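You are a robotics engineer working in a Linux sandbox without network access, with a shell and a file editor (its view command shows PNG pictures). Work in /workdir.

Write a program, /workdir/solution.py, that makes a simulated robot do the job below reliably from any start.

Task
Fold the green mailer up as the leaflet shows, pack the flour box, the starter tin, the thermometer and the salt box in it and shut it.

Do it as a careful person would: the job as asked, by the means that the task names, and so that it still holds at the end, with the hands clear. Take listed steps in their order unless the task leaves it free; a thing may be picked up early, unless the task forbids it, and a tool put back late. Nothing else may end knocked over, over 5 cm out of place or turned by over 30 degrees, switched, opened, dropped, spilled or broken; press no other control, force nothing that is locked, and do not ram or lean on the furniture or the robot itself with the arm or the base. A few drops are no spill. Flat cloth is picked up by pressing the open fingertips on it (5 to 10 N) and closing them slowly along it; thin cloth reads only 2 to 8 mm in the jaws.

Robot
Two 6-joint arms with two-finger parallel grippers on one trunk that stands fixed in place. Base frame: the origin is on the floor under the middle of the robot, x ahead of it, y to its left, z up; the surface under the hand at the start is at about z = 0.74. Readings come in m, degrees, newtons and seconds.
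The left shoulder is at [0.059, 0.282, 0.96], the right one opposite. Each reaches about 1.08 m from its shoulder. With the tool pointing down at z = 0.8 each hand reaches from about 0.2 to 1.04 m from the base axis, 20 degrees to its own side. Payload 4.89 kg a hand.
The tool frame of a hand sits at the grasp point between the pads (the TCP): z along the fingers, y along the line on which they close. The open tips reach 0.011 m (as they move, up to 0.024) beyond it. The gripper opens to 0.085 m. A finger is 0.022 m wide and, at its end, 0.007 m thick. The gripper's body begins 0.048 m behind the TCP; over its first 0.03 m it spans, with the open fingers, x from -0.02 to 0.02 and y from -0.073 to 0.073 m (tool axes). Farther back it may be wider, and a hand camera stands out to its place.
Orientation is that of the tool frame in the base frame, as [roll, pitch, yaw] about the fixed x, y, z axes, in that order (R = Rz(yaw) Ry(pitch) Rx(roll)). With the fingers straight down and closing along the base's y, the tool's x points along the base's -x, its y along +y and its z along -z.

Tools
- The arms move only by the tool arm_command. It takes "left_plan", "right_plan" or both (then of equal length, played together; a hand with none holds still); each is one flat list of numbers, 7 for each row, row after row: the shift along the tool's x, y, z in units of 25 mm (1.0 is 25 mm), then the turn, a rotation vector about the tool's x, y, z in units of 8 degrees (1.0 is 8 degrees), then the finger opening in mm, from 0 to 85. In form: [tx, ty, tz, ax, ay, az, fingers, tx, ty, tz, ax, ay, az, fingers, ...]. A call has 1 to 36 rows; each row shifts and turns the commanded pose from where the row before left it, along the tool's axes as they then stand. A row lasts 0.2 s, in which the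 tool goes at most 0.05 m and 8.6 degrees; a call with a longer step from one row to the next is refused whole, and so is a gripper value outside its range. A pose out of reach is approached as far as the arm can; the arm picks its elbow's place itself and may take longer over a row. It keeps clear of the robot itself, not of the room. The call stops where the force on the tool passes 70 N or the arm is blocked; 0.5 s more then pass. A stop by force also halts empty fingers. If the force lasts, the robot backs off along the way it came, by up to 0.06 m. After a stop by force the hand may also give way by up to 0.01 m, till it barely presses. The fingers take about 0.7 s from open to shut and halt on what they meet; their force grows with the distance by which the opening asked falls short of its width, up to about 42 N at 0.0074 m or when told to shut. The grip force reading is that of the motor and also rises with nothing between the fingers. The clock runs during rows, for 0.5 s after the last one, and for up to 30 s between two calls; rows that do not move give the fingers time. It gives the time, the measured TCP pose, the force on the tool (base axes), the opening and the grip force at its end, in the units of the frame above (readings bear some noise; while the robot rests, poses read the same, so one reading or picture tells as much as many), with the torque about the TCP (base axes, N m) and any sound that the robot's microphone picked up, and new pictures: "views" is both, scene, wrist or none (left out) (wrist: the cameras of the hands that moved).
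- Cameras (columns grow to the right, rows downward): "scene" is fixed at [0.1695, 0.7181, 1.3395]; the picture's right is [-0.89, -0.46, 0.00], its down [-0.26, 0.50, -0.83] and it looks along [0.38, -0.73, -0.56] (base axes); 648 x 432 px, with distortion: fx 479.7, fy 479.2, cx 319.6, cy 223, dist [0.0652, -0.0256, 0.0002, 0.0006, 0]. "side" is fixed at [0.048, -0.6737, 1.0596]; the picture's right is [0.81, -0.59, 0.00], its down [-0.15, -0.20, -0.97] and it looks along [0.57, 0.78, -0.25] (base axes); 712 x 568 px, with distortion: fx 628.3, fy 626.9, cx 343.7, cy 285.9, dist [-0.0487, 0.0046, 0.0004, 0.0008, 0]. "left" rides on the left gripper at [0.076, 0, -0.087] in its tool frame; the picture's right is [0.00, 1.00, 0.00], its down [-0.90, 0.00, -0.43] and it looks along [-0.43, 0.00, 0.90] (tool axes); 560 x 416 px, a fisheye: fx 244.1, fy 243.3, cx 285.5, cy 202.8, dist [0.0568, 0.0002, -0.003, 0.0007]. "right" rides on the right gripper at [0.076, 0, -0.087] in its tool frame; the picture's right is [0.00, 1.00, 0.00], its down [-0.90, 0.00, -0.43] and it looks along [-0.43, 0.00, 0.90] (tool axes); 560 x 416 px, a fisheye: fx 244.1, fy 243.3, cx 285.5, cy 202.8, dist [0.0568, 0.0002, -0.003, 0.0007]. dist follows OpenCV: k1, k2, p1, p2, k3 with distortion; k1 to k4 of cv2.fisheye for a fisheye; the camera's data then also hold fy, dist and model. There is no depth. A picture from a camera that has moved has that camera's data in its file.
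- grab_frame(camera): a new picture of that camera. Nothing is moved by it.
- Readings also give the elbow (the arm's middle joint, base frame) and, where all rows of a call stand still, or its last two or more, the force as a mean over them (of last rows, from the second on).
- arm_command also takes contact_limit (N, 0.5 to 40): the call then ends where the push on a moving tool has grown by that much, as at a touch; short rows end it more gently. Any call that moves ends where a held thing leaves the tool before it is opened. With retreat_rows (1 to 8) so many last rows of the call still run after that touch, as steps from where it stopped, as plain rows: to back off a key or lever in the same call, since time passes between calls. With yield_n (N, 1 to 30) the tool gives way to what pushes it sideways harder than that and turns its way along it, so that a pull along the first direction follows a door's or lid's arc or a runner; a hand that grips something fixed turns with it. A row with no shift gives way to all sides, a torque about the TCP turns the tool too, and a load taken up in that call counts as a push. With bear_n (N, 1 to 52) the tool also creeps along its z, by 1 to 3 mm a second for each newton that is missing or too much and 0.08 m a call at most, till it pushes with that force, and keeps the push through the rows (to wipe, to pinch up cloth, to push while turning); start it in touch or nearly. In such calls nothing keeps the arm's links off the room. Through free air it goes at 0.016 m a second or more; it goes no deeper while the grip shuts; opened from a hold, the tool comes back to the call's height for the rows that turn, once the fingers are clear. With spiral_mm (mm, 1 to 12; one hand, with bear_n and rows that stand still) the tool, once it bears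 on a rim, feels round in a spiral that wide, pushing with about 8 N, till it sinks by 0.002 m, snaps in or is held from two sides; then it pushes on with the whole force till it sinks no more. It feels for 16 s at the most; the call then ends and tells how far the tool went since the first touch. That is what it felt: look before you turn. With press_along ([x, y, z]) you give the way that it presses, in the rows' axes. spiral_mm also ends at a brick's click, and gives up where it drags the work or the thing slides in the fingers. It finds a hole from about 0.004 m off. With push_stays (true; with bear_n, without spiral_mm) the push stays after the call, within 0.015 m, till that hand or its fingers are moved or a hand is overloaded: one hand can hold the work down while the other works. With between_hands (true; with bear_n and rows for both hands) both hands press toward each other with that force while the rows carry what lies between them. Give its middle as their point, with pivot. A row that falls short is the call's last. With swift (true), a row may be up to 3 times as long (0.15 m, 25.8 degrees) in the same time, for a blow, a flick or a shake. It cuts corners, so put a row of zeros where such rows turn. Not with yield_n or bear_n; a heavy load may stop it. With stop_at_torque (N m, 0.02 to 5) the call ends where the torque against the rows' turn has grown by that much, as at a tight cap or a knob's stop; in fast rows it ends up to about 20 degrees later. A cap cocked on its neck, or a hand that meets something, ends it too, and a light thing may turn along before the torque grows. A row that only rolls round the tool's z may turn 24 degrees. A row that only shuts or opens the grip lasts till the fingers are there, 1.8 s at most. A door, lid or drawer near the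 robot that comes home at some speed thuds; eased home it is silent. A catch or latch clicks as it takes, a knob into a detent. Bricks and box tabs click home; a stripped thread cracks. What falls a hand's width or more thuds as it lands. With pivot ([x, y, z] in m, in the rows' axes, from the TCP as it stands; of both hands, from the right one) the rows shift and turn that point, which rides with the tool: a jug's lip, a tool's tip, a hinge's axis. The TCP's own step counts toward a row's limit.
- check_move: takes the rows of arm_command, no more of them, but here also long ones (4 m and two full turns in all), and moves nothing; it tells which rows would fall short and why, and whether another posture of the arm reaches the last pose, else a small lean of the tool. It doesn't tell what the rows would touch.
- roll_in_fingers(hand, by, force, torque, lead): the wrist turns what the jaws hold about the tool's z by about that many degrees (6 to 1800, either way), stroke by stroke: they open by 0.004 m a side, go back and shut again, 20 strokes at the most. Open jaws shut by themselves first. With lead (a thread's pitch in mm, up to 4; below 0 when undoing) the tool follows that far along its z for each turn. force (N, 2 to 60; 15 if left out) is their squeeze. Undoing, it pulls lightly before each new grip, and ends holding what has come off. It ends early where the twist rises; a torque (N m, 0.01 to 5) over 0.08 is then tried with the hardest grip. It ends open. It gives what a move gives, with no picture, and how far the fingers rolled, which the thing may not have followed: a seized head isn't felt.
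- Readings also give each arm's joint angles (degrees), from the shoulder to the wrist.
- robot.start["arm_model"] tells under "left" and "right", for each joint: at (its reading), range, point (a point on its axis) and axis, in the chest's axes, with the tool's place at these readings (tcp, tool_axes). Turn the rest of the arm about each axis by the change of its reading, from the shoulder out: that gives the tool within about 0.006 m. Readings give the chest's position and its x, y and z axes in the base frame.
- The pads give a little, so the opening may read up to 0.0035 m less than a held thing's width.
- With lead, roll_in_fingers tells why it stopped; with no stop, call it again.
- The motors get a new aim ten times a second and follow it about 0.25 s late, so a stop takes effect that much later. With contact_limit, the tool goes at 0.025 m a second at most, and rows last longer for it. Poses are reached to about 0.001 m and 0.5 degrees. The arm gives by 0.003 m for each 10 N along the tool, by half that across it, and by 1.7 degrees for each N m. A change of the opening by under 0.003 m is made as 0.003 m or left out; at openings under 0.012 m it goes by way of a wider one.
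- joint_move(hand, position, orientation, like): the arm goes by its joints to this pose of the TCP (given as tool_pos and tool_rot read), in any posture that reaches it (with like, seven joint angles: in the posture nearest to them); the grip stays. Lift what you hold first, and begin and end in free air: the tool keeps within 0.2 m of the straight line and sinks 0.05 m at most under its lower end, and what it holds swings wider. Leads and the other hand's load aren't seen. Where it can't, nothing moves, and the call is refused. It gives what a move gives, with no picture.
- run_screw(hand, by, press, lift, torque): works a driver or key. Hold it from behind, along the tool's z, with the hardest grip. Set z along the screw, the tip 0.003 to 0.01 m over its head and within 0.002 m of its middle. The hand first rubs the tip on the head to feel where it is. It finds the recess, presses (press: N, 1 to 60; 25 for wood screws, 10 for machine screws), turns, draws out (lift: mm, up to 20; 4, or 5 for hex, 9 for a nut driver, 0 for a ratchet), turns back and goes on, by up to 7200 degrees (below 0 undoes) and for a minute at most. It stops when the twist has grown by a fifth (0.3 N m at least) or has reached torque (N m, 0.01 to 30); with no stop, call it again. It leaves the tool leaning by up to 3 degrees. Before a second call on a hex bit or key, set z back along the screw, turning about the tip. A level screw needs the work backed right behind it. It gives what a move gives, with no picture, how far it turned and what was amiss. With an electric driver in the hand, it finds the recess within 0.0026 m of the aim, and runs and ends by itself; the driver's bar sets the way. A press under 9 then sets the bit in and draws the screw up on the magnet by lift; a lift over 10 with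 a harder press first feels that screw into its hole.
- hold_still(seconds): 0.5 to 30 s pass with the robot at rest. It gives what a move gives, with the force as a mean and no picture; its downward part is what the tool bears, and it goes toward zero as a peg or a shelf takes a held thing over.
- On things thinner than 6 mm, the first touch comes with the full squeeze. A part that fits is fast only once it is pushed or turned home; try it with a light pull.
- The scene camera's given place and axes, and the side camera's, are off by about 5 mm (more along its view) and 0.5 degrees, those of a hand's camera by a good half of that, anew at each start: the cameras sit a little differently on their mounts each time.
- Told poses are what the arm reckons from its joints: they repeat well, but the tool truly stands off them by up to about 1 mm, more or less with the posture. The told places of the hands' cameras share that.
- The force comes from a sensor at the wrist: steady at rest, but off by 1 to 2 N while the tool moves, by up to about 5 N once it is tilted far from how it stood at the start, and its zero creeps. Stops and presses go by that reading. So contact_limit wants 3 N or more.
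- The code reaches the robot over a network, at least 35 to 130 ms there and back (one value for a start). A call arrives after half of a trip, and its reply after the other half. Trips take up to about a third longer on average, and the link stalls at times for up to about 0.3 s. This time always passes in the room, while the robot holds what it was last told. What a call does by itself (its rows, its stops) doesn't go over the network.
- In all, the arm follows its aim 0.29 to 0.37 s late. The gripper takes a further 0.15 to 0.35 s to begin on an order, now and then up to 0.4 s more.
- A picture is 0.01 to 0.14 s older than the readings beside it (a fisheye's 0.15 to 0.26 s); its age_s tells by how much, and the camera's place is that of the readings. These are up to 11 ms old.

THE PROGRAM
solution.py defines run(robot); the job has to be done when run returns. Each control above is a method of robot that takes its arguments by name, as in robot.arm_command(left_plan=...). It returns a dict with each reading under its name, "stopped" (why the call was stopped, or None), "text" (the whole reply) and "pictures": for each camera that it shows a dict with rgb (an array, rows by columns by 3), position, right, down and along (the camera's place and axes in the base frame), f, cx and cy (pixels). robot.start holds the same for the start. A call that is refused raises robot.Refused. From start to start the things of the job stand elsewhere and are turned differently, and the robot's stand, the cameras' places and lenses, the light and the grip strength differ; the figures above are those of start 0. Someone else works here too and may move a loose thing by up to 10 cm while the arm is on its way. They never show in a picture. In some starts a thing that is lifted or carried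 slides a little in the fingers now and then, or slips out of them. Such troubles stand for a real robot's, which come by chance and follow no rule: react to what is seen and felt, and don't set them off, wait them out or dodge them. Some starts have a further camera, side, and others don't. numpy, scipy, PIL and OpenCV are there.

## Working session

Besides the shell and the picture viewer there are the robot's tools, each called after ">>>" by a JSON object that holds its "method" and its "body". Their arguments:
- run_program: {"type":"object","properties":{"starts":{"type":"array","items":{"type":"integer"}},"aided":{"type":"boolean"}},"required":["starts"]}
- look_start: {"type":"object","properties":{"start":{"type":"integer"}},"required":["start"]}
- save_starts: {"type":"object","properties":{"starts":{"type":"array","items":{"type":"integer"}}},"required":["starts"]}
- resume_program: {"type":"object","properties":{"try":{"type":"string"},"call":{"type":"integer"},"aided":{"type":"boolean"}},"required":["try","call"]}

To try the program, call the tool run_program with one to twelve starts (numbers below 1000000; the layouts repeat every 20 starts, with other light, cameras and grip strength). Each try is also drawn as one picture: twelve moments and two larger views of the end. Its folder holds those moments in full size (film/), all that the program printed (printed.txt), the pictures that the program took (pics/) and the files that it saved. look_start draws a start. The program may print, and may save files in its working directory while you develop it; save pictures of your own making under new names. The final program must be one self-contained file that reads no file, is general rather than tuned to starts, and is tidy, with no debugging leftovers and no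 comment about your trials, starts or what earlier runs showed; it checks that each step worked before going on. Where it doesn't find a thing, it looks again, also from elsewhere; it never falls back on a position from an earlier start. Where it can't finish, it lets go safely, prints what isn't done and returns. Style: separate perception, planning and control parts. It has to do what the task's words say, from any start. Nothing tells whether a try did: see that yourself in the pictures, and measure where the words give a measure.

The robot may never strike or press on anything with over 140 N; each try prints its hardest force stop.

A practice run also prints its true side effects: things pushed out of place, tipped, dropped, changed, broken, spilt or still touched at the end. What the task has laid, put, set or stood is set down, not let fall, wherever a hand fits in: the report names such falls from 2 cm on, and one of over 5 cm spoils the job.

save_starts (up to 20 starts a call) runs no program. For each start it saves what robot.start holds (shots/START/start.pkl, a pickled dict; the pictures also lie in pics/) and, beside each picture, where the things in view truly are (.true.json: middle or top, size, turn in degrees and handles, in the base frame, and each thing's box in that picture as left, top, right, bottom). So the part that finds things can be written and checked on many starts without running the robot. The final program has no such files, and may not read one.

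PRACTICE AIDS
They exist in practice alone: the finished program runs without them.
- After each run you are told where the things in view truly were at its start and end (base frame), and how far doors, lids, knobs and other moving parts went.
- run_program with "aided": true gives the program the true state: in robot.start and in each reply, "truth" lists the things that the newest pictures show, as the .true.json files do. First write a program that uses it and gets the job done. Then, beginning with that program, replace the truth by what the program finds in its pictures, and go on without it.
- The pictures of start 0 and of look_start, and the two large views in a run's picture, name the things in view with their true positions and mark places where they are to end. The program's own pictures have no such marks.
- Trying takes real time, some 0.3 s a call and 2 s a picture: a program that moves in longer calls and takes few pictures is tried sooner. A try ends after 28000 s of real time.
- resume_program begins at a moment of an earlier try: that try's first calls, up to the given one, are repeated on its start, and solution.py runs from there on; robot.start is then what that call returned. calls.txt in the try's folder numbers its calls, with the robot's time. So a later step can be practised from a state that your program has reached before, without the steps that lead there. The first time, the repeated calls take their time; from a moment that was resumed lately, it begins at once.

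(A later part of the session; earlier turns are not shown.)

```bash
cd /workdir && wc -l src/*.py && cat src/control.py
```

```text
  606 src/control.py
  196 src/geo.py
  342 src/plan.py
  313 src/see.py
 1457 total


# ---------------------------------------------------------------- control

class Failed(Exception):
    """A step did not go as planned."""


# A thing in a hand, and the pose in the base frame in which it was taken.
Load = namedtuple('Load', 'side item taken')


class Hands:
    """Moves the arms through poses in the base frame and reads their sensors."""

    def __init__(self, robot):
        self.robot, self.reply = robot, robot.start
        self.aim = {side: self.pose(side) for side in HAND}
        self.eyes = {side: Eye(robot.start['pictures'][hand]) for side, hand in HAND.items()}
        self.bearing, self.load, self.clicks = None, None, 0

    def call(self, tool, **arguments):
        try:
            self.reply = getattr(self.robot, tool)(**arguments)
        except self.robot.Refused as refusal:
            raise Failed(f'the robot refused a move: {refusal}')
        self.clicks += sum(line.count('click') for line in self.reply['text'].splitlines() if line.startswith('heard'))

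    def pose(self, side):
        position, angles, opening = (self.reply[f'{HAND[side]}_{name}'] for name in ('tool_pos', 'tool_rot', 'opening'))
        return V(*position) * 1000, Rotation.from_euler('xyz', angles, degrees=True).as_matrix(), min(opening * 1000, 85)

    def force(self, side):
        return V(*self.reply[f'{HAND[side]}_contact_force'])

    def grips(self, side, width, tolerance):
        return abs(self.pose(side)[2] - width) < tolerance and self.reply[f'{HAND[side]}_gripper_force'] > 6

    def rest(self, seconds=0.5):
        self.call('hold_still', seconds=seconds)

    def adopt(self, side):
        """Takes the measured pose for the commanded one."""
        self.aim[side] = *self.pose(side)[:2], self.aim[side][2]

    def settle(self):
        """Lets the free hands come to rest, and takes up any drift between their commanded and measured poses."""
        self.rest()
        for side in HAND:
            if side != self.bearing and max(separation(self.aim[side], self.pose(side)) / (2.2, 1.5)) > 1:
                self.adopt(side)

    def view(self, side, picture=None):
        picture = picture or self.robot.grab_frame(camera=HAND[side])['pictures'][HAND[side]]
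        return View(picture, self.eyes[side], self.pose(side), self.pose(-side))

    def plans(self, paths):
        """The arguments that ask the robot for these paths."""
        def rows(path):
            return [float(number) for (p, R, _), (q, Q, gap) in zip(path, path[1:])
                    for number in (*((q - p) @ R / 25), *(rotation_vector(R.T @ Q) / 8), np.clip(gap, 0, 85))]
        return {f'{HAND[side]}_plan': rows([self.aim[side], *path]) for side, path in paths.items()}

    def reaches(self, side, path):
        return 'short' not in self.robot.check_move(**self.plans({side: path}))['text']

    def move(self, paths, step=40, **options):
        """Takes each hand through its list of poses, in time with the other; tells whether a touch ended the move."""
        paths = in_rows(self.aim, paths, step)
        for _ in range(40):
            before = dict(self.aim)
            self.call('arm_command', **self.plans({side: path[:36] for side, path in paths.items()}), **options)
            self.aim.update({side: path[:36][-1] for side, path in paths.items()})
            stop, short = self.reply['stopped'], 'out of reach' in self.reply['text']
            for side in HAND if stop else paths if short else ():
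                self.adopt(side)
            if self.load and not self.grips(self.load.side, self.load.item.width, 4):
                self.load = None
                raise Failed('the thing left the fingers')
            if short:
                raise Failed('a pose is out of reach')
            if stop and 'left the tool' not in stop:
                if 'contact_limit' in options:
                    return True
                raise Failed(f'the arm was stopped: {stop}')
            paths = {side: path[int(re.search(r'row (\d+)', stop)[1]) - 1 if stop else 36:] for side, path in paths.items()}
            if not all(paths.values()):
                return False
            if stop:
                held = {side: [before[side]] for side in HAND if side not in paths and side != self.bearing}
                paths = in_rows(self.aim, {**held, **paths}, step)
        raise Failed('the arm keeps being stopped')

    def bear(self, side, force):
        """Presses straight down from where the hand is, and keeps that up until the hand is moved."""
        self.call('arm_command', **self.plans({side: [self.aim[side]] * 6}), bear_n=force, push_stays=True,
                  press_along=(-self.aim[side][1][2]).tolist())
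        self.adopt(side)
        self.bearing = side
        if self.force(side)[2] < 0.6 * force:
            raise Failed('the hold did not take')


class Job:
    """The steps of the task. The lead hand is the one on whose side the lid lies nearer to the robot."""

    def __init__(self, robot):
        self.hands, self.mailer = Hands(robot), Mailer(560, 0, 0)
        self.lead, self.views, self.things, self.pinching, self.taken_over_wall, self.done = 1, [], {}, set(), set(), set()

    # ---- moving about

    def move(self, paths, **options):
        return self.hands.move({side: [self.mailer.to_base(pose) for pose in path] for side, path in paths.items()}, **options)

    def go(self, side, *poses, **options):
        return self.move({side: poses}, **options)

    def aim(self, side):
        return self.mailer.from_base(self.hands.aim[side])

    def force(self, side):
        return self.hands.force(side) @ self.mailer.axes

    def approach(self, side, *poses):
        self.go(side, beside(side, poses[0]), *poses)

    def lower(self, side, pose, limit=6):
        if self.go(side, pose, contact_limit=limit):
            raise Failed('something is in the way')

    def withdraw(self, side):
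        """Draws a hand that is still at work back along its fingers."""
        pose = self.aim(side)
        if self.hands.bearing == side:
            self.go(side, shifted(pose, z=12), step=4)
            self.hands.bearing = None
        elif side in self.pinching:
            self.go(side, *pause(opened(pose, 26)))
            self.pinching.remove(side)
        pose = self.aim(side)
        if pose[0][2] < 130:
            try:
                self.go(side, backed(pose, min(130 - pose[0][2], 90) / max(-pose[1][2, 2], 0.7)))
            except Failed:
                self.go(side, shifted(self.aim(side), z=60))

    def park(self):
        for side in sorted(HAND, key=lambda side: side == self.hands.bearing or side in self.pinching):
            self.withdraw(side)
        paths = {side: [beside(side, self.aim(side)), look_pose(side, self.mailer.place['yaw'])] for side in HAND}
        if self.hands.load:
            side = self.hands.load.side
            paths[side][1] = opened(paths[side][1], self.aim(side)[2])
        self.move({side: path for side, path in paths.items() if max(separation(self.aim(side), path[-1])) > 4}
                  or {self.lead: [self.aim(self.lead)]})
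        self.hands.settle()

    # ---- looking

    def find_mailer(self):
        """Finds the flat blank, and from views of it the errors of the cameras' mounts."""
        views = [self.hands.view(side, self.hands.reply['pictures'][hand]) for side, hand in HAND.items()]
        self.seek(views)
        for _ in range(3):
            self.lead = 1 if self.mailer.place['yaw'] >= 0 else -1
            self.look()
            felt_at = self.mailer.origin
            self.feel_height(-self.lead)
            self.look()
            for view in self.views:
                view.eye.table_colour = table_colour(view, self.mailer)
            views = [self.hands.view(side, view.picture) for side, view in zip(HAND, self.views)]
            for side in HAND:
                self.go(side, overhead_pose(side))
                self.hands.settle()
                views.append(self.hands.view(side))
                self.park()
            if min(fit(views, self.mailer, cameras=True)) > 0.4 and np.linalg.norm(self.mailer.origin - felt_at) < 25:
                self.note_things(views)
                return self.look()
            for eye in self.hands.eyes.values():
                eye.error[:] = 0
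        raise Failed('the views of the blank do not agree')

    def feel_height(self, side):
        """Learns the table's height by touching the flat blank."""
        pose = at_front_edge(side, (80, CARD), (80, CARD))
        self.approach(side, shifted(pose, z=70), shifted(pose, z=25))
        self.hands.rest()
        unloaded = self.force(side)[2]
        if not self.go(side, shifted(pose, z=-15), contact_limit=4):
            raise Failed('the blank was not felt')
        self.hands.rest()
        self.hands.adopt(side)
        self.mailer.place['z'] += self.aim(side)[0][2] - pose[0][2] + (self.force(side)[2] - unloaded) / STIFFNESS

    def seek(self, views):
        """Searches the table for the mailer, in these views and if need be from other places."""
        for x in (None, 450, 650):
            if x:
                self.hands.move({side: [(V(x, side * 220, TABLE + 320), attitude(0, 15), 85)] for side in HAND})
                self.hands.settle()
                views = [self.hands.view(side) for side in HAND]
            self.mailer.place.update(x=560, y=0, yaw=0)
            search(views, self.mailer, 260, 64)
            if max(fit(views, self.mailer)) > 0.35:
                return
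        raise Failed('the mailer is not to be seen')

    def look(self, *doubts):
        """Takes the hands clear and brings the mailer's place and angles up to date.

        Each doubt is a list of the ways in which some creases may stand.
        """
        for _ in range(3):
            self.park()
            self.views = [self.hands.view(side) for side in HAND]
            before = self.mailer.origin
            if locate(self.views, self.mailer, doubts) < 0.3:
                self.seek(self.views)
            elif np.linalg.norm(self.mailer.origin - before) < 25:
                return
        raise Failed('the mailer does not look as it should')

    def last_view(self, side):
        return self.views[list(HAND).index(side)]

    def sight(self, view, item, around, span):
        """The item's place and turn in the mailer's frame, sought round a point in that frame; or None."""
        found = find_item(view, item, self.mailer.origin + self.mailer.axes @ around + UP * item.height, span)
        return found and Sighting((found.centre - self.mailer.origin) @ self.mailer.axes, found.yaw - self.mailer.place['yaw'])

    def scan(self, view, item, side):
        """Like sight, for all of the table that lies on this side of the mailer."""
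        return self.sight(view, item, V(620 - self.mailer.place['x'], side * 270, 0) @ self.mailer.axes, (320, 300))

    def note_things(self, views):
        """Notes where in the base frame these views show the things that are still to be packed."""
        for item in ITEMS:
            for view in views:
                found = item.name not in self.done and view.eye is self.hands.eyes[item.side] and self.scan(view, item, item.side)
                if found:
                    self.things[item.name] = self.mailer.origin + self.mailer.axes @ found.centre

    def survey(self):
        """Notes the things' places, with a further look at the part of the table that the fingers usually hide."""
        self.move({side: [look_pose(side, self.mailer.place['yaw'], -15)] for side in HAND})
        self.hands.settle()
        self.note_things([self.hands.view(side) for side in HAND] + self.views)

    def check_place(self, side):
        """Makes sure, through this hand's camera, that the mailer is still where it was."""
        self.hands.rest()
        if displaced(self.last_view(side), self.hands.view(side), self.mailer):
            raise Failed('the mailer has been moved')

    # ---- holding

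    def press(self, side, pose, force):
        self.approach(side, shifted(pose, z=80), shifted(pose, z=30))
        self.lower(side, shifted(pose, z=5))
        self.hands.bear(side, force)

    def pinch(self, side, pose):
        self.approach(side, backed(pose, 130), backed(pose, 45))
        self.lower(side, pose)
        self.pinching.add(side)
        self.go(side, *pause(opened(pose, 0)) * 2)
        if not self.hands.grips(side, CARD, 2):
            raise Failed('the front wall is not in the jaws')
        self.check_place(-side)

    def fold(self, side, stroke, **angles):
        self.approach(side, *stroke.push)
        self.hands.rest(stroke.dwell)
        self.mailer.angles.update(angles)
        self.go(side, *stroke.leave)

    # ---- folding

    def crease_front(self, push):
        side = -self.lead
        self.press(self.lead, base_hold(), 34)
        self.check_place(side)
        start = at_front_edge(side, (-7, 0), (-12, 1.3))
        self.go(side, shifted(start, -20, 20 * side, 70), *pause(shifted(start, z=8)))
        self.go(side, start, step=3)
        self.hands.rest()
        unloaded, depth = self.force(side)[0], EDGE_GIVE
        while True:
            self.go(side, edge_push(side, depth), step=2)
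            missing = push - (unloaded - self.force(side)[0])
            if missing < 0.7:
                break
            depth += max((missing + 0.3) / STIFFNESS, 0.7)
            if depth > 16:
                self.mailer.place['z'] -= 0.5
                raise Failed('the edge of the front wall was not felt')
        handover, lift, way_out = scoop_path(side, depth)
        self.go(side, *handover, step=1.5)
        self.go(side, *lift)
        self.mailer.angles['front'] = 34
        self.go(side, *way_out)

    def crease_back(self):
        holder = self.lead
        self.press(holder, back_hold(holder), 22)
        self.check_place(-holder)
        self.fold(-holder, base_stroke(-holder, self.mailer.angles['front']), base=45, back=45)
        self.withdraw(holder)
        self.hands.settle()
        self.mailer.angles.update(base=0, back=38)
        self.go(holder, *base_down(holder))

    def raise_wall(self, wall, side, plan):
        self.press(-side, flap_hold(-side), 34)
        self.check_place(side)
        self.fold(side, plan(side, self.mailer.angles[wall]), **{wall: 95}, **{f'{hand} {wall} ear': -38 for hand in HAND.values()})

    def slide(self, side, grip, *wanted):
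        """Takes the mailer by its front wall and slides it to a handier place, if there is one; the other hand goes along."""
        goal = handier_place(self.mailer, list(self.things.values()), wanted)
        if goal is not None:
            self.park()
            self.pinch(side, grip)
            now = [self.mailer.place[key] for key in ('x', 'y', 'yaw')]
            self.hands.move({hand: [Mailer(*place).to_base(pose) for place in np.linspace(now, goal, 16)[1:]]
                             for hand, pose in ((side, opened(grip, 0)), (-side, self.aim(-side)))})
            self.mailer.place.update(zip(('x', 'y', 'yaw'), goal))

    def slide_into_reach(self):
        self.survey()
        self.slide(-self.lead, wall_grip(-self.lead, 44))
        self.done.add('slide')

    def fold_ears(self, side):
        self.pinch(-side, wall_grip(-side, 44))
        for wall in ('back', 'front'):
            name = f'{HAND[side]} {wall} ear'
            if self.mailer.angles[name] < 60:
                self.fold(side, ear_stroke(side, wall), **{name: 80})

    def right_back_wall(self):
        self.pinch(-self.lead, wall_grip(-self.lead, 44))
        self.fold(self.lead, upright_stroke(self.lead, self.mailer.angles['back']), back=91)

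    def get_under_side_flap(self, side):
        """Tips the mailer by its front wall for as long as the other hand takes to get under the flap."""
        *way_in, under = under_side_flap(side)
        self.approach(side, way_in[0])
        self.move({-side: [wall_grip(-side, 0, roll) for roll in (5, 10, 14)], side: way_in})
        blocked = self.go(side, under, step=3, contact_limit=4)
        if blocked:
            self.go(side, way_in[-1])
        self.go(-side, *(wall_grip(-side, 0, roll) for roll in (10, 5, 0)))
        if blocked or self.force(-side)[2] > 12:
            raise Failed('the side flap did not come up')

    def roll_side_wall(self, side):
        outer = self.mailer.angles[f'{HAND[side]} outer']
        self.pinch(-side, wall_grip(-side, 44))
        if outer < 25:
            self.get_under_side_flap(side)
            self.go(side, *side_wall_path(side))
        else:
            self.fold(side, top_strip_stroke(side, outer))
            self.go(side, *sprung_wall_path(side))
        self.go(side, astride_side_wall(side, 42, 22), step=5)
        self.latch_side_wall(side)

    def latch_side_wall(self, side):
        """Squeezes the rolled wall flat, hooks its tabs in their slots and presses on its top till they click."""
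        self.hands.clicks = 0
        self.pinching.add(side)
        for _ in range(3):
            self.go(side, *squeeze_path(side))
            if self.hands.grips(side, 10, 3):
                break
        else:
            raise Failed('the side wall does not fold flat')
        shut = self.aim(side)
        self.go(side, shifted(shut, z=-18), step=2)
        self.go(side, shifted(shut, z=-10), *pause(opened(shifted(shut, z=-10), 30)))
        self.pinching.remove(side)
        self.mailer.angles.update({name: 90 for name in BUILT if name.startswith(HAND[side])})
        self.go(side, backed(opened(shut, 30), 60), *pause(shifted(on_side_wall(side, -7), z=20)) * 2)
        for x in (-7, -28, 14):
            top = on_side_wall(side, x)
            self.go(side, shifted(top, z=6))
            self.go(side, shifted(top, z=-16), *pause(shifted(top, z=-16)), shifted(top, z=6), step=2)
            if self.hands.clicks >= 2:
                return

    def fold_wing(self, side):
        self.pinch(-side, high_grip(-side, 26))
        self.fold(side, wing_stroke(side), **{f'{HAND[side]} wing': 100})

    def hold_rim(self):
        self.press(-self.lead, rim_hold(-self.lead), 32)
        self.check_place(self.lead)

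    def crease_lid(self):
        down, crease = lid_down(self.lead, self.mailer.angles['lid'], self.mailer.angles['tuck'])
        self.hold_rim()
        self.approach(self.lead, *down)
        self.go(self.lead, *crease, step=7)
        self.mailer.angles.update(lid=48, tuck=58)

    def tuck_in(self):
        start, *path = tuck_path(self.lead, self.mailer.angles['lid'], self.mailer.angles['tuck'])
        self.hold_rim()
        self.approach(self.lead, start)
        self.go(self.lead, *path, step=6)
        self.mailer.angles.update(lid=71, tuck=102)

    def press_lid_home(self):
        side = self.lead
        self.approach(side, shifted(on_lid(side), z=55))
        self.check_place(-side)
        self.go(side, shifted(on_lid(side), z=-4), step=5)
        self.hands.rest(10)
        self.mailer.angles.update(front=90, lid=90, tuck=90)
        self.go(side, shifted(on_lid(side), z=8), step=6)

    # ---- packing

    def sightings(self, side, item):
        """Looks for the item on this hand's side of the table, from one place after another."""
        view = self.last_view(side)
        for spot in (None, (50, 290), (50, 370), (-70, 330), (150, 330), (50, 460)):
            if spot:
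                self.go(side, (V(spot[0], side * spot[1], 260), attitude(0, 20), 85))
                self.hands.rest()
                view = self.hands.view(side)
            found = self.scan(view, item, side)
            if found:
                yield found, view

    def grasp(self, side, view, item, found):
        """Of the (yaw, lean) of the hand that take the item and that the arm reaches, the roomiest; or None."""
        period = 30 if item.round else 90 if item.length == item.width else 180
        yaws = np.arange((0 if item.round else found.yaw + 150) % period - 150, 151, period)

        def cost(way):
            yaw, lean = way
            room = self.mailer.origin + finger_room(item, found.centre, yaw) @ self.mailer.axes.T
            free = min(clearance(shifted(pick_pose(item, found.centre, *way), z=z), self.mailer) for z in (0, 55, 110))
            return clutter(view, room) + max(0, 25 - free) / 40 + (yaw / 400) ** 2 + 0.7 * (lean != PACKING_LEAN)

        for way in sorted(((yaw, lean) for yaw in yaws for lean in (PACKING_LEAN, 0)), key=cost):
            pose = pick_pose(item, found.centre, *way)
            if self.hands.reaches(side, [self.mailer.to_base(shifted(pose, x, 0, z)) for x, z in ((0, 110), (-5, 0))]):
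                return way
        return None

    def close_in(self, side, item, found, view):
        """Comes down over a sighting, looking again on the way; gives the grasp, or None if the item can't be had there."""
        way = self.grasp(side, view, item, found)
        if not way:
            return None
        for height, span in ((110, 25), (55, 8)):
            self.go(side, shifted(pick_pose(item, found.centre, *way), z=height))
            self.hands.rest()
            view = self.hands.view(side)
            found = self.sight(view, item, found.centre, span)
            if found and height > 100:
                way = self.grasp(side, view, item, found)
            if not (found and way):
                self.go(side, shifted(self.aim(side), z=200 - height))
                return None
        return pick_pose(item, found.centre, *way)

    def make_room(self, side, item, found):
        """Lets the other hand slide the mailer away from an item on this hand's side."""
        self.note_things(self.views)
        self.things[item.name] = self.mailer.origin + self.mailer.axes @ found.centre
        self.slide(-side, high_grip(-side, 26), self.things[item.name])

    def pick(self, side, item):
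        """Takes the item from this hand's side of the table; tells whether it was there."""
        for found, view in self.sightings(side, item):
            if crowding(found.centre) > 0:
                self.make_room(side, item, found)
                raise Failed(f'the {item.name} stands too close to the mailer')
            pose = self.close_in(side, item, found, view)
            if pose:
                break
        else:
            return False
        self.things.pop(item.name, None)
        self.go(side, shifted(pose, z=30))
        self.lower(side, pose)
        self.go(side, *pause(opened(pose, item.width - 5)) * 2)
        if not self.hands.grips(side, item.width, 4):
            self.go(side, *pause(pose))
            raise Failed(f'the {item.name} is not in the jaws')
        self.hands.load = Load(side, item, self.hands.aim[side])
        self.go(side, *carry_path(side, self.aim(side), place_pose(item)))
        return True

    def set_down(self, pose):
        """Lowers the load toward this pose until it touches, and lets go of it."""
        side, item, _ = self.hands.load
        if not self.go(side, shifted(pose, z=-22), contact_limit=3) or self.aim(side)[0][2] > pose[0][2] + 17:
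            raise Failed(f'the {item.name} does not come to rest where it should')
        self.hands.load = None
        self.go(side, *pause(opened(self.aim(side), item.width + 5)) * 2)
        self.go(side, shifted(self.aim(side), z=90))

    def pack(self, item):
        if not self.hands.load and not self.pick(item.side, item):
            if item.name in self.taken_over_wall:
                return self.done.add(item.name)
            if not self.pick(-item.side, item):
                raise Failed(f'the {item.name} is not to be seen within reach')
        side, place = self.hands.load.side, place_pose(item)
        self.go(side, by_wall(side, place, 66))
        self.check_place(-side)
        self.taken_over_wall.add(item.name)
        self.go(side, by_wall(side, place, 106), shifted(place, z=106 - place[0][2]), shifted(place, z=30))
        self.set_down(place)
        self.done.add(item.name)

    def give_up(self):
        """Puts back what a hand still holds and takes both hands clear."""
        if self.hands.load:
            with suppress(Failed):
                taken = self.mailer.from_base(self.hands.load.taken)
                self.approach(self.hands.load.side, shifted(taken, z=110), shifted(taken, z=25))
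                self.set_down(taken)
        for side in HAND:
            with suppress(Failed):
                self.withdraw(side)
        with suppress(Failed):
            self.park()

    # ---- the order of things

    def achieve(self, goal, done, action, *doubts):
        """Repeats an action, each time followed by a look, until its goal is reached."""
        trouble = None
        for _ in range(5):
            if done():
                return
            try:
                trouble = action()
            except Failed as failure:
                trouble = failure
            self.look(*doubts)
        if not done():
            raise Failed(f'could not {goal}' + (f' ({trouble})' if trouble else ''))

    def bend(self, creases, least, action, *doubts):
        self.achieve(f'fold the {" and the ".join(creases)}', lambda: all(self.mailer.angles[name] >= least for name in creases),
                     action, *doubts)

    def build(self):
        def stands(name, low=0, high=110):
            return [{name: angle} for angle in range(low, high, 5)]

        pushes = iter((11.5, 12.5, 13.5, 14.5, 15.5))
        self.bend(['front'], 20, lambda: self.crease_front(next(pushes)), stands('front'))
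        tipped = [{'base': base, 'back': angle} for angle in range(0, 70, 5) for base in (0, angle)]
        self.achieve('crease the back wall', lambda: self.mailer.angles['back'] >= 22 and self.mailer.angles['base'] < 5,
                     self.crease_back, tipped, stands('front'))
        self.bend(['back'], 84, lambda: self.raise_wall('back', self.lead, back_stroke), stands('back'))
        self.bend(['front'], 80, lambda: self.raise_wall('front', self.lead, front_stroke), stands('front'))
        self.achieve('slide the mailer into reach', lambda: 'slide' in self.done, self.slide_into_reach)
        for side in (self.lead, -self.lead):
            ears = [f'{HAND[side]} {wall} ear' for wall in ('back', 'front')]
            self.bend(ears, 60, lambda: self.fold_ears(side), stands('back', 70), *([{ear: -38}, {ear: 80}] for ear in ears))
        self.bend(['back'], 86, self.right_back_wall, stands('back', 70))
        for side in (self.lead, -self.lead):
            outer, top, inner = (f'{HAND[side]} {name}' for name in ('outer', 'top', 'inner'))
            curls = [{outer: a, top: b, inner: c} for a in range(0, 71, 10) for b, c in ((0, 0), (40, 10), (40, 60))]
            self.bend([outer], 85, lambda: self.roll_side_wall(side), curls)
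        self.mailer.angles['back'] = 90

    def fill(self):
        for item in ITEMS:
            self.achieve(f'pack the {item.name}', lambda: item.name in self.done, lambda: self.pack(item))
        self.achieve('slide the mailer back into reach', lambda: handier_place(self.mailer, []) is None,
                     lambda: self.slide(-self.lead, high_grip(-self.lead, 26)))

    def close(self):
        for side in (self.lead, -self.lead):
            wing = f'{HAND[side]} wing'
            self.bend([wing], 80, lambda: self.fold_wing(side), [{wing: angle} for angle in range(0, 71, 10)])
        ajar = [{'lid': lid, 'tuck': tuck} for lid in range(0, 57, 8) for tuck in (0, 30, 60)]
        ajar += [{'lid': lid, 'tuck': 175 - lid} for lid in (64, 72, 80)]
        self.bend(['tuck'], 40, self.crease_lid, ajar)
        self.bend(['lid'], 61, self.tuck_in, ajar)
        self.bend(['lid'], 84, lambda: self.press_lid_home() if self.mailer.angles['lid'] >= 61 else self.tuck_in(), ajar)


def run(robot):
    job = Job(robot)
    stages = {'find the mailer': job.find_mailer, 'fold it up': job.build, 'pack it': job.fill, 'shut it': job.close}
    for index, stage in enumerate(stages.values()):
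        try:
            stage()
        except Failed as failure:
            print(f'Stopped: {failure}. Not done: {", ".join(list(stages)[index:])}.')
            return job.give_up()
    print('The mailer is folded, packed and shut.')
```

```bash
cd /workdir && cat src/plan.py
```

```text
# ---------------------------------------------------------------- planning (all poses in the mailer's frame)

# A fold: the poses that bend the crease, the seconds for which it is held so that it sets, and the way out.
Stroke = namedtuple('Stroke', 'push dwell leave')
STIFFNESS = 2.3
EDGE_GIVE = 4.8
PACKING_LEAN = -14


def pause(pose):
    return [pose] * 3


def in_rows(starts, paths, step):
    """Cuts the hands' paths into equally many rows, none longer than `step` or 8 degrees."""
    rows, now = {side: [] for side in paths}, dict(starts)
    for i in range(max(map(len, paths.values()))):
        goals = {side: path[min(i, len(path) - 1)] for side, path in paths.items()}
        count = int(max(max(separation(now[side], goal) / (step, 8)) for side, goal in goals.items()) + 0.999) or 1
        for side, (q, Q, gap) in goals.items():
            p, R, _ = now[side]
            rows[side] += [(p + (q - p) * share, R @ turn(*(rotation_vector(R.T @ Q) * share)), gap)
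                           for share in np.arange(1, count + 1) / count]
        now.update(goals)
    return rows


def look_pose(side, yaw, lean=15):
    """Beside and above the mailer; further forward for the hand that the mailer's turn takes away from the robot."""
    return V(30 if side * yaw > -15 else -60, side * 215, 250), attitude(0, lean), 20


def overhead_pose(side):
    """The camera turned inward and looking straight down."""
    return V(20, side * 130, 200), attitude(90 * side, 0, 25 * side), 85


def beside(side, pose):
    """A place in front of the mailer or on the hand's own side, clear of it however it is folded, turned as for this pose."""
    (x, y, z), R, gap = pose
    if x > -90 and side * y < 235:
        x, y = np.clip(x, -40, 100), side * 235
    return V(x, y, max(z, 190)), R, gap


def clearance(pose, mailer):
    """How near a hand in this pose comes to the mailer's edges."""
    edges = (mailer.carry(BORDER[0], np.c_[BORDER[1], np.zeros(len(BORDER[1]))]) - mailer.origin) @ mailer.axes
    return cKDTree(edges).query(hand_points(pose))[0].min()


def crowding(spot):
    """By how much a thing at this spot is too near the built mailer and its standing lid for a hand to take it."""
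    return np.interp(spot[0], [-140, 20, 90, 170], [150, 215, 215, 150]) - abs(spot[1])


def handier_place(mailer, things, wanted=()):
    """The (x, y, yaw) in the base frame, in easy reach of both arms, to which the mailer can slide past these things.

    It leaves room there for the folding, or for a hand to take the wanted things. None if it lies well enough.
    """
    now = V(*(mailer.place[key] for key in ('x', 'y', 'yaw')))
    flat_parts = BORDER[1][BORDER[0] == 0] if wanted else BORDER[1]
    footprint, working_room = cKDTree(flat_parts[flat_parts[:, 0] < 113]), cKDTree(flat_parts)

    def spots(points, x, y, yaw):
        return (np.reshape(points, (-1, 3))[:, :2] - (x, y)) @ turn(0, 0, yaw)[:2, :2]

    def cost(place):
        passed = np.vstack([spots(things, *step) for step in np.linspace(now, place, 4)[1:]])
        least = min([48, *footprint.query(passed)[0], *working_room.query(spots(things, *place))[0]])
        crowded = sum(max(0, crowding(spot) + 20) for spot in spots(wanted, *place))
        return np.sum(np.abs((place - (600, 0, 0)) / (60, 70, 13)) ** 3) + ((48 - least) / 6) ** 2 + (crowded / 3) ** 2

    places = [V(now[0] + x, now[1] + y, now[2] * share)
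              for x in range(-45, 106, 15) for y in range(-180, 181, 20) for share in np.linspace(0, 1, 7)]
    best = min(places, key=cost)
    return best if cost(best) < cost(now) - 1.2 else None


def base_hold():
    return tip_at(V(12, 0, CARD), attitude(0, 22), 85, x=-11)


def back_hold(side):
    return tip_at(V(90, 30 * side, CARD), attitude(-90 * side, 25, 10 * side), 0, x=11, y=7 * side)


def flap_hold(side):
    return tip_at(V(0, side * 185, CARD), attitude(-90 * side, 0, 30 * side), 76, x=11)


def rim_hold(side):
    return tip_at(V(-17, side * 95.5, 60.2), attitude(-90 * side, 0, 20 * side), 43, x=-3.5)


def wall_grip(side, gap, roll=0):
    """The jaws round the front wall, with the mailer rolled about its bottom edge on that hand's side."""
    p, R, _ = tip_at(V(-54.3, 35 * side, 34), attitude(-90 * side, 0, 32 * side), 0)
    rolled, edge = turn(-side * roll, 0, 0), V(0, 94 * side, 0)
    return edge + rolled @ (p - edge), rolled @ R, gap


def high_grip(side, gap):
    """The jaws round the top of the front wall, clear of the packed things and of a folded wing."""
    return opened(tip_at(V(-54.3, 26 * side, 44), attitude(-90 * side, 0, 12 * side), 0), gap)


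def at_front_edge(side, near, far, lean=0):
    """Both fingertips facing the front wall's free edge, each at (distance inside that edge, height over the table)."""
    dx, dz = np.subtract(near, far)
    spread = V(dx, side * np.sqrt(57 ** 2 - dx ** 2 - dz ** 2), dz)
    R = turn(*np.degrees(np.cross((0, side, 0), spread / 57))) @ attitude(0, -lean)
    return tip_at(V(far[0] - 112.5, -side * 28.5, far[1]) + spread / 2, R, 50, x=-11)


def edge_push(side, depth):
    return at_front_edge(side, (depth, -0.3), (depth - 5, 1))


def scoop_path(side, depth):
    """One finger drags the flat front wall's edge up, the other gets in lower and lifts the wall to 75 degrees."""
    def under(angle):
        x, _, z = on_panel('front', {'front': angle}, (-112.5, 0, 0))
        lean, trailing = np.interp(z, [8, 28], [0, 30]), np.interp(z, [18, 32], [1, 0])
        slope = max(angle, 90 - lean)
        tip = (V(x + 112.5 + depth - EDGE_GIVE, z) + np.interp(z, [25, 60], [6.5, 12]) * V(cos(slope), -sin(slope))
               + np.interp(angle + lean, [50, 90], [EDGE_GIVE, 0]) * V(cos(angle), -sin(angle)))
        return at_front_edge(side, tip + trailing * V(-5, 7.5), tip, lean)

    handover = [at_front_edge(side, (depth + near, 9), (depth + far, 1.5)) for near, far in ((0.5, -5), (-2, 0.35), (-4.5, 0.35))]
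    lift = [under(angle) for angle in (*np.linspace(8, 43, 14)[1:], *range(47, 76, 4))]
    back = under(45)
    return handover, lift, [under(65), under(55), back, shifted(back, -15, 0, 10), shifted(back, -25, 40 * side, 90)]


def off_table(pose):
    return backed(pose, max(0, 3 - hand_points(pose)[:, 2].min()) / -pose[1][2, 2])


def base_stroke(side, front):
    """Stands the base up by its creased front wall, which creases the back wall while that is held down."""
    def push(a, bend=5):
        spot = np.interp(a, [0, 30], [-100, -68]), -20 * side
        return off_table(behind('front', {'base': a, 'front': front + bend}, spot, attitude(0, -35, 10 * side)))

    start = shifted(push(0, -8), -10)
    return Stroke([shifted(start, z=100), *pause(shifted(start, z=20)), *pause(start), *(push(a) for a in range(0, 93, 4))], 3,
                  [*(push(a) for a in range(84, 29, -6)), shifted(push(30), -30, 40 * side, 40)])


def base_down(side):
    """Tips the blank from its back wall on to its base again, drawing it a little away from the leaflet."""
    path = [tip_at(on_panel('base', {'base': a}, (5, 30 * side, CARD + 1)) - (np.interp(a, [25, 50], [10, 0]), 0, 0),
                   back_hold(side)[1], 0) for a in range(72, -1, -6)]
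    return [shifted(path[0], 25, 0, 15), *path, *pause(path[-1]), shifted(path[-1], z=60)]


def back_stroke(side, angle):
    """Pushes the lid up and over from behind, slides down it to the back wall and folds that far over."""
    def push(a, distance):
        R = attitude(-90 * side, np.interp(a, [70, 110, 125, 150], [0, 20, 15, 5]), side * np.interp(a, [70, 115], [50, 12]))
        bend = np.interp(distance, [58, 200], [0, 9]) * np.clip((a - angle) / 40, 0, 1)
        panels = 'back' if distance < 58 else ['lid', 'tuck', f'{HAND[side]} wing']
        spot = 54.3 + distance, side * np.interp(a, [80, 115], [56, 0])
        return behind(panels, {'back': a, 'lid': bend}, spot, R, extra=1.5 * (distance < 100))

    start, end = push(angle - 12, 198), push(124, 48)[0]
    way_in = [shifted(start, -60, 130 * side, 100), *pause(shifted(start, 0, 80 * side))]
    over = [push(a, 198) for a in np.arange(angle - 12, 116, 6)]
    slide = [push(np.interp(distance, [48, 198], [128, 116]), distance) for distance in range(183, 47, -15)]
    way_out = [(end + V(x, y * side, z), attitude(-90 * side, lean_x, lean_y * side), 0)
               for x, y, z, lean_x, lean_y in ((45, 0, 15, 25, 40), (75, 70, 30, 25, 45), (75, 160, 60, 0, 30))]
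    return Stroke([*way_in, *over, *slide, *(push(a, 48) for a in range(132, 169, 3))], 12,
                  [*(push(a, 48) for a in range(164, 123, -8)), *way_out])


def front_stroke(side, angle):
    def push(a):
        R = attitude(0, np.interp(a, [20, 90, 150], [-35, -25, -15]), side * np.interp(a, [30, 110], [20, 10]))
        return off_table(behind('front', {'front': a}, (-100.3, -20 * side), R, extra=1.5 * (a > 100)))

    start = shifted(push(angle - 8), -10)
    over = [push(a) for a in (*np.arange(angle - 8, 130, 6), *range(132, 169, 3))]
    return Stroke([shifted(start, 0, 90 * side, 100), *pause(shifted(start, z=20)), *pause(start), *over], 14,
                  [*(push(a) for a in range(162, 69, -10)), shifted(push(72), -20, 20 * side, 40), shifted(push(72), -20, 80 * side, 90)])


def ear_stroke(side, wall):
    """Sweeps the ear of the front or back wall from its outside round to the inside of the mailer."""
    name, way = f'{HAND[side]} {wall} ear', 1 if wall == 'back' else -1

    def push(a):
        angles = {'front': 90, 'back': np.interp(a, [30, 130], [92, 80]), name: a}
        lean_x = np.interp(a, [-40, 0, 100], [10, 0, -12] if wall == 'back' else [-20, -10, 0])
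        R = attitude(0, lean_x, side * (48 if wall == 'back' else 25))
        return behind(name, angles, (way * 80, side * np.interp(a, [30, 100], [128, 124])), R)

    start = push(-65)
    way_in = [shifted(start, 15 * way, 90 * side, 110), shifted(start, 15 * way, 70 * side, 15), shifted(start, 15 * way)]
    return Stroke([*way_in, *(push(a) for a in range(-65, 156, 10))], 2,
                  [*(push(a) for a in range(143, 70, -12)), backed(shifted(push(71), 0, 5 * side), 100)])


def upright_stroke(side, angle):
    """Nudges a back wall that leans outward upright again, by way of the lid."""
    def push(a):
        return behind(['lid', f'{HAND[side]} wing'], {'back': a}, (150, 95 * side), attitude(0, 10, 45 * side))

    start = push(angle - 12)
    return Stroke([shifted(start, 0, 120 * side, 40), shifted(start, 0, 80 * side), start,
                   *(push(a) for a in np.linspace(angle - 6, 98, 9))], 1, [*pause(start), shifted(start, 0, 110 * side, 10)])


def under_side_flap(side):
    pose = tip_at(V(-8, 192 * side, 31), attitude(0, -8, 60 * side), 0)
    return [shifted(pose, 0, 40 * side, 100), shifted(pose, 0, 60 * side), pose]


def astride_side_wall(side, gap, height, lean=0):
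    """The tip of one finger just outside the side wall at this height, and the other finger over or inside the wall."""
    tip = V(-8, side * np.interp(gap, [10, 18], [95.5, 96.5]), height)
    return tip_at(tip, attitude(0, -8, side * lean), gap, y=side * gap / 2)


def side_wall_path(side):
    """Raises the flat side flap and rolls its inner panel over the ears."""
    tag = HAND[side]

    def push(a, b, c, distance, lean, gap):
        angles = {f'{tag} outer': a, f'{tag} top': b, f'{tag} inner': c}
        return behind(f'{tag} inner', angles, (-8, side * (158.7 + distance)), attitude(0, -8, side * lean), gap, -side)

    rise = [push(a, 7, 7, 40, np.interp(a, [35, 85], [60, 0]), np.interp(a, [60, 85], [0, 42])) for a in range(20, 91, 5)]
    roll = [push(91, b, 12, np.interp(b, [20, 78], [42, 36]), 0, 42) for b in range(14, 79, 8)]
    return rise + pause(rise[-1]) + roll + [astride_side_wall(side, 42, 58)]


def top_strip_stroke(side, outer):
    """Raises a side wall that has sprung open, and presses the narrow strip at its top flat."""
    name = f'{HAND[side]} outer'

    def over(y, z, lean):
        return tip_at(V(-8, side * y, z), attitude(0, -8, side * lean), 0)

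    rise = [behind(name, {name: a}, (-8, side * 143), attitude(0, -8, side * np.interp(a, [35, 85], [60, 35])), 0, -side)
            for a in np.arange(90, max(outer - 15, 19), -5)[::-1]]
    press = [over(*spot) for spot in (*[(101, 64, 35)] * 3, (97, 65, 33), (92, 65, 30), (89, 62, 15), (87, 57, 5), (87, 53, 0))]
    return Stroke([*pause(backed(rise[0], 60)), *rise, *press], 2, [over(88, 64, 0), over(105, 68, 20), over(165, 60, 35)])


def sprung_wall_path(side):
    """Stands a side wall that has sprung open up again with one finger, while the other goes over it."""
    end = astride_side_wall(side, 42, 46, 35)
    return [*pause(shifted(end, y=85 * side)), shifted(end, y=40 * side), *pause(end), astride_side_wall(side, 42, 40, 20)]


def squeeze_path(side):
    """Swings the inner panel against the ears, rising meanwhile so that its tabs can ride over the base."""
    path = [astride_side_wall(side, gap, height) for gap, height in
            ((36, 17), (31, 15), (27, 16.5), (23, 19.5), (19, 22.5), (15, 25.5), (11, 28)) for _ in range(2)]
    return path + pause(opened(path[-1], 0)) * 2


def on_side_wall(side, x):
    return tip_at(V(x, 90 * side, 60), attitude(0, -14), 0, x=11)


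def wing_stroke(side):
    name = f'{HAND[side]} wing'

    def push(a):
        angles = {**BUILT, 'lid': 9 * cos(a) * np.clip(a / 15, 0, 1), name: a}
        return behind(name, angles, (164.5, side * 121.5), attitude(0, np.interp(a, [0, 100], [0, -12]), 48 * side))

    start = push(-15)
    way_in = [shifted(start, 10, 90 * side, 70), shifted(start, 10, 50 * side), start]
    return Stroke([*way_in, *(push(a) for a in range(-10, 171, 10))], 18,
                  [*(push(a) for a in range(163, 66, -12)), backed(shifted(push(67), 0, 5 * side), 80)])


def pick_pose(item, centre, yaw, lean):
    """The open jaws across the item, their tips a little above the table."""
    return opened(tip_at(V(*centre[:2], 6), turn(0, 0, yaw) @ attitude(0, lean), item.width), item.width + 22)


def finger_room(item, centre, yaw):
    """The places, level with the item's top, through which the open fingers come down."""
    grid = [(x, side * (item.width / 2 + y), 0) for side in HAND for x in range(-15, 16, 5) for y in range(12, 33, 4)]
    return V(*centre[:2], item.height) + np.array(grid) @ turn(0, 0, yaw).T


def place_pose(item):
    R = turn(item.side * item.tilt, 0, 0) @ attitude(0, PACKING_LEAN)
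    tips = V(0, item.side * item.offset, CARD + item.level + 6 + item.width / 2 * sin(item.tilt))
    return opened(tip_at(tips, R, item.width), item.width - 5)


def carry_path(side, pick, place):
    """From the table round the standing lid to the side of the mailer, low over the other things."""
    (x, y, _), R, gap = pick
    y = side * max(side * y, 260)
    return [shifted(pick, z=38), (V(x, y, 66), R, gap), (V(-10, y, 66), place[1], gap), by_wall(side, place, 66)]


def by_wall(side, place, height):
    return V(-10, side * 200, height), *place[1:]


def lid_down(side, lid, tuck):
    """Brings the lid down by its tuck flap, goes over the flap's edge and draws that up and in, which creases the flap."""
    def on_flap(a):
        angles = {**BUILT, 'lid': a, 'tuck': max(tuck, np.clip(a / 5, 0, 3))}
        spot = 217.5 + np.interp(a, [64, 86], [30, 46]), 8 * side
        return behind('tuck', angles, spot, attitude(0, np.interp(a, [10, 50], [15, 0])), 30)

    def at_edge(x, z, lean):
        return backed(tip_at(V(x, 8 * side, z), attitude(0, lean), 30, x=-11), -14)

    down = [on_flap(a) for a in np.arange(86, lid - 16, -6)[::-1]]
    draw = [at_edge(*spot) for spot in ((-88, 32, 0), (-84, 44, 0), (-77, 57, 0), (-67, 70, -3), (-56, 80, -6), (-40, 84, -14))]
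    way_in = [shifted(down[0], 15, 150 * side, 10), shifted(down[0], 15, 0, 10)]
    way_out = [shifted(draw[-1], x, 0, z) for x, z in ((-25, 5), (-50, 30), (-50, 75))]
    return way_in + down, pause(draw[0]) + draw[1:] + pause(draw[-1]) + way_out


def tuck_path(side, lid, tuck):
    """Curls the creased tuck flap under with a fingertip and drags it down inside the front wall."""
    def on_flap(a, b, give):
        spot = on_panel('tuck', {**BUILT, 'lid': a, 'tuck': b}, (217.5 + 28, 8 * side, give))
        return tip_at(spot, attitude(0, np.interp(a + b, [120, 160, 180], [-35, -25, -18])), 30, x=-11)

    curl = [on_flap(lid + 2, b, np.interp(b, [tuck, 113], [0, 5])) for b in np.linspace(tuck, 113, 8)]
    drag = [on_flap(a, np.interp(a, [62, 71], [113, 108]), 5) for a in np.linspace(lid + 2, 71, 7)]
    return [shifted(curl[0], -10, 0, 45), shifted(curl[0], -5, 0, 20), *curl, *pause(curl[-1]), *drag, *pause(drag[-1]),
            shifted(drag[-1], -14), shifted(drag[-1], -20, 0, 55)]


def on_lid(side):
    return tip_at(V(-36, 8 * side, 61.2), attitude(0, -10), 30, x=11)
```

```bash
cd /workdir && ls runs/058_start131 runs/058_start131/pics | tail -40; ./lg 058_start131 150 228 | head -60; grep -n "21[4-9]\]\|22[0-8]\]" runs/058_start131/log.txt | head -40
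```

```text
143_right.json
143_right.png
149_left.json
149_left.png
163_left.json
163_left.png
164_right.json
164_right.png
170_right.json
170_right.png
184_left.json
184_left.png
185_right.json
185_right.png
190_left.json
190_left.png
200_left.json
200_left.png
201_right.json
201_right.png
207_left.json
207_left.png
232_left.json
232_left.png
233_right.json
233_right.png
238_right.json
238_right.png
258_left.json
258_left.png
259_right.json
259_right.png
262_left.json
262_left.png
263_right.json
263_right.png
266_left.json
266_left.png
267_right.json
267_right.png
LOOK [152] t342 q [0.8] at 604.1 6.9 -0.1  | F=91 B=81 lfe=80 lbe=80 rfe=80 rbe=80
DO [152] right_back_wall
[153] r [-54.7 -71.7  93.6] F[ 1.3 -0.7  1.4] g43.9
[154] r [-54.9 -47.4  55. ] F[ 0.9 -0.7  0.8] g43.9
[155] r [-55.  -47.4  54.9] F[ 0.7 -0.5  0.9] g2.9
[158] l [ 57.7 112.5 116.1] F[ 3.  -1.6  3.3] g0.0
[160] l [118.2 222.8 108. ] F[ 1.6 -2.3  2. ] g0.0
[161] l [123.8 245.1 131. ] F[ 1.3 -2.5  1.9] g0.0
[162] r [-55.2 -47.9  55. ] F[ 0.8 -0.1  0.7] g25.9
[163] r [-54.7 -95.1 130.6] F[ 1.3 -0.3  0.5] g25.9
[164] l [ 29.3 215.2 251. ] F[ 0.8 -0.4 -0.4] g19.9 r [  29.6 -214.7  251.2] F[ 0.4  0.2 -0.3] g19.9
LOOK [167] t371 q [0.81] at 603.5 7.1 -0.1  | F=92 B=93 lfe=80 lbe=80 rfe=80 rbe=80
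DO [167] roll_side_wall 1
[168] r [-53.7 -71.3  93.9] F[ 1.5 -0.5  0.9] g43.9
[169] r [-54.5 -47.6  55.6] F[ 1.4 -0.5  1.1] g43.9
[170] r [-54.6 -47.5  55.5] F[ 0.9 -1.   1.3] g2.9
[173] l [-11.4 252.8 144.5] F[ 1.3 -3.   3.6] g0.0
[174] l [-11.8 273.3  44.2] F[ 1.3 -3.1  3.6] g0.0 r [-53.8 -62.4  65.2] F[0.4 0.1 2.7] g2.9
[175] l [-11.4 213.8  44.3] F[ 1.3 -3.   3.6] g0.0
[176] r [-53.8 -47.6  56. ] F[ 0.4 -1.5  0.4] g2.9
[177] l [-12.1  75.7  81.5] F[-0.1 -1.   2.9] g42.5
[178] l [-11.7  75.5  46. ] F[ 0.  -0.9  3.2] g42.7
[179] l [-13.   90.2  49.7] F[ 1.  -5.4 -4.9] g9.1
[180] l [-12.1  89.3  43.7] F[-1.9 -4.6 20.3] g9.1
[181] l [-12.3  90.7  42.6] F[ 0.3 -0.8  1. ] g30.0
[182] l [ -3.   90.5 106.6] F[-0.5 -0.4  1.1] g0.0
[183] l [-2.9 90.6 93. ] F[ 0.  -0.7  1.4] g0.0
[184] l [-3.  90.4 92. ] F[ 0.  -0.9  1.4] g0.0
[185] l [-23.7  90.3  92.4] F[ 0.2 -0.7  1.5] g0.0
[186] l [-24.   90.   92.6] F[ 0.3 -0.9  1.3] g0.0
[187] l [18.  90.3 92.3] F[-0.1 -0.9  1.3] g0.0
[188] l [17.9 90.2 92.6] F[ 0.  -0.8  1.2] g0.0
[189] l [  7.9  90.2 130.2] F[ 0.1 -0.6  1.3] g0.0
[190] r [-53.7 -48.   55.9] F[ 0.4 -0.4  0.7] g25.9
[191] r [-54.3 -95.5 131.4] F[ 0.5 -0.2  0.4] g25.9
[192] l [ 29.1 215.2 251.3] F[ 1.2 -0.3 -1. ] g19.9 r [  30.3 -215.5  251. ] F[-0.3 -0.  -0.5] g19.9
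LOOK [195] t444 q [0.68] at 604.4 5.1 -0.5  | F=92 B=90 lfe=90 lbe=90 lo=90 lt=90 li=90 rfe=80 rbe=80
DO [195] roll_side_wall -1
[196] l [-54.7  72.8  93.3] F[ 1.  -1.5  2.1] g43.9
[197] l [-55.5  49.4  55.3] F[ 1.2 -1.1  1.5] g43.9
[198] l [-55.5  49.5  55.2] F[ 1.3 -1.4  1.2] g2.9
[201] r [ -10.6 -252.5  144. ] F[0.4 0.  2.4] g0.0
[202] l [-55.1  63.6  64.8] F[ 1.4 -2.1  1.8] g2.9 r [ -10.1 -272.9   44.1] F[0.4 0.  2.3] g0.0
[203] r [  -9.9 -212.9   44.3] F[ 0.1 -0.5  2.1] g0.0
[204] l [-54.8  49.5  56.5] F[ 0.7 -0.9  4.6] g3.1
[205] r [-10.5 -74.9  82.2] F[-0.2  0.4  1.7] g42.5
[206] r [ -9.8 -74.5  46.8] F[-0.1  0.1  2.7] g42.5
[207] r [-10.2 -90.3  50.8] F[-0.6 -0.7 -7.6] g9.1
[208] r [-10.5 -89.9  44. ] F[-6.5 -3.5 18.8] g9.1
[209] r [-10.6 -89.9  43.1] F[-0.2 -0.5  0.3] g30.0
[210] r [ -2.  -89.5 107.1] F[-0.6 -0.7  0.4] g0.0
[211] r [ -2.  -89.5  93.7] F[-0.1 -0.2  0.7] g0.0
[212] ['heard: click, click']
[212] r [ -2.2 -89.5  92.6] F[-0.2 -0.3  0.1] g0.0
[213] r [-11.1 -89.5 130.7] F[-0.1  0.1  0.5] g0.0
[214] l [-55.1  49.8  57.2] F[ 0.7 -1.7  1.5] g25.9
[215] l [-55.4  96.8 130.7] F[ 0.8 -2.4  0.4] g25.9
[216] l [ 29.3 216.  250.5] F[ 0.5 -0.3 -1.2] g19.9 r [  29.9 -215.2  251.3] F[-0.4  0.3 -0.2] g19.9
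[220] l [-495.5  303.6  320. ] F[ 1.2 -0.5 -1.5] g85.2 r [-393.5 -125.7  319.9] F[-0.1 -0.2 -0.1] g85.2
[224] l [-240.8 -104.8  321.2] F[ 0.6  0.4 -1.4] g85.2 r [ 167.1 -273.7  320.7] F[-0.4 -0.1 -0.2] g85.2
191:     [214] l [-55.1  49.8  57.2] F[ 0.7 -1.7  1.5] g25.9
192:     [215] l [-55.4  96.8 130.7] F[ 0.8 -2.4  0.4] g25.9
193:     [216] l [ 29.3 216.  250.5] F[ 0.5 -0.3 -1.2] g19.9 r [  29.9 -215.2  251.3] F[-0.4  0.3 -0.2] g19.9
194:     [220] l [-495.5  303.6  320. ] F[ 1.2 -0.5 -1.5] g85.2 r [-393.5 -125.7  319.9] F[-0.1 -0.2 -0.1] g85.2
195:     [224] l [-240.8 -104.8  321.2] F[ 0.6  0.4 -1.4] g85.2 r [ 167.1 -273.7  320.7] F[-0.4 -0.1 -0.2] g85.2
196:LOOK [227] t513 q [0.02] at 873.5 -24.5 -56.0  | F=92 B=93 lfe=90 lbe=90 lo=90 lt=90 li=90 rfe=90 rbe=90 ro=90 rt=90 ri=90
199:   [228] ['left hand out of reach, approached as far as the arm can: row 6 (row 6: joint 3 at its end (1 is at the shoulder); short by 0.011 m and 1.0 degrees)'] 
200:     [228] l [-203.9   75.1  287.7] F[ 0.4 -0.  -1.8] g20.4 r [  33.8 -255.5  286.1] F[0.3 0.4 0.1] g20.4
```

```bash
cd /workdir && python3 - <<'E'
from PIL import Image
d='runs/058_start131/pics/'
ims=[Image.open(d+n+'.png') for n in ['200_left','201_right','207_left','232_left','233_right','258_left']]
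W,H=ims[0].size
s=Image.new('RGB',(W*3,H*2))
for i,m in enumerate(ims): s.paste(m,((i%3)*W,(i//3)*H))
s.save('tmp/a.png')
E
ls runs/058_start131 runs/058_start131/film; cat runs/058_start131/calls.txt | sed -n 170,200p | cut -c1-200
```

```text
runs/058_start131:
calls.txt
film
film.png
log.txt
pics
printed.txt
solution.py

runs/058_start131/film:
00_0s.png
01_26s.png
02_44s.png
03_68s.png
04_102s.png
05_134s.png
06_171s.png
07_228s.png
08_286s.png
09_360s.png
10_421s.png
11_516s.png
170 381.2 s arm_command
171 382.2 s hold_still
172 382.3 s grab_frame
173 385.4 s arm_command
174 387.1 s arm_command
175 391.9 s arm_command
176 393.4 s arm_command
177 399.8 s arm_command
178 402.1 s arm_command
179 407.7 s arm_command
180 410.2 s arm_command
181 412.2 s arm_command
182 414.6 s arm_command
183 415.5 s arm_command
184 421.3 s arm_command
185 422.2 s arm_command
186 427.9 s arm_command
187 429.1 s arm_command
188 434.9 s arm_command
189 435.8 s arm_command
190 437.6 s arm_command
191 438.9 s arm_command
192 443.1 s arm_command
193 444.2 s hold_still
194 444.2 s grab_frame
195 444.3 s grab_frame
196 449.3 s arm_command
197 451.8 s arm_command
198 454.4 s arm_command
199 455.4 s hold_still
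200 455.5 s grab_frame
```

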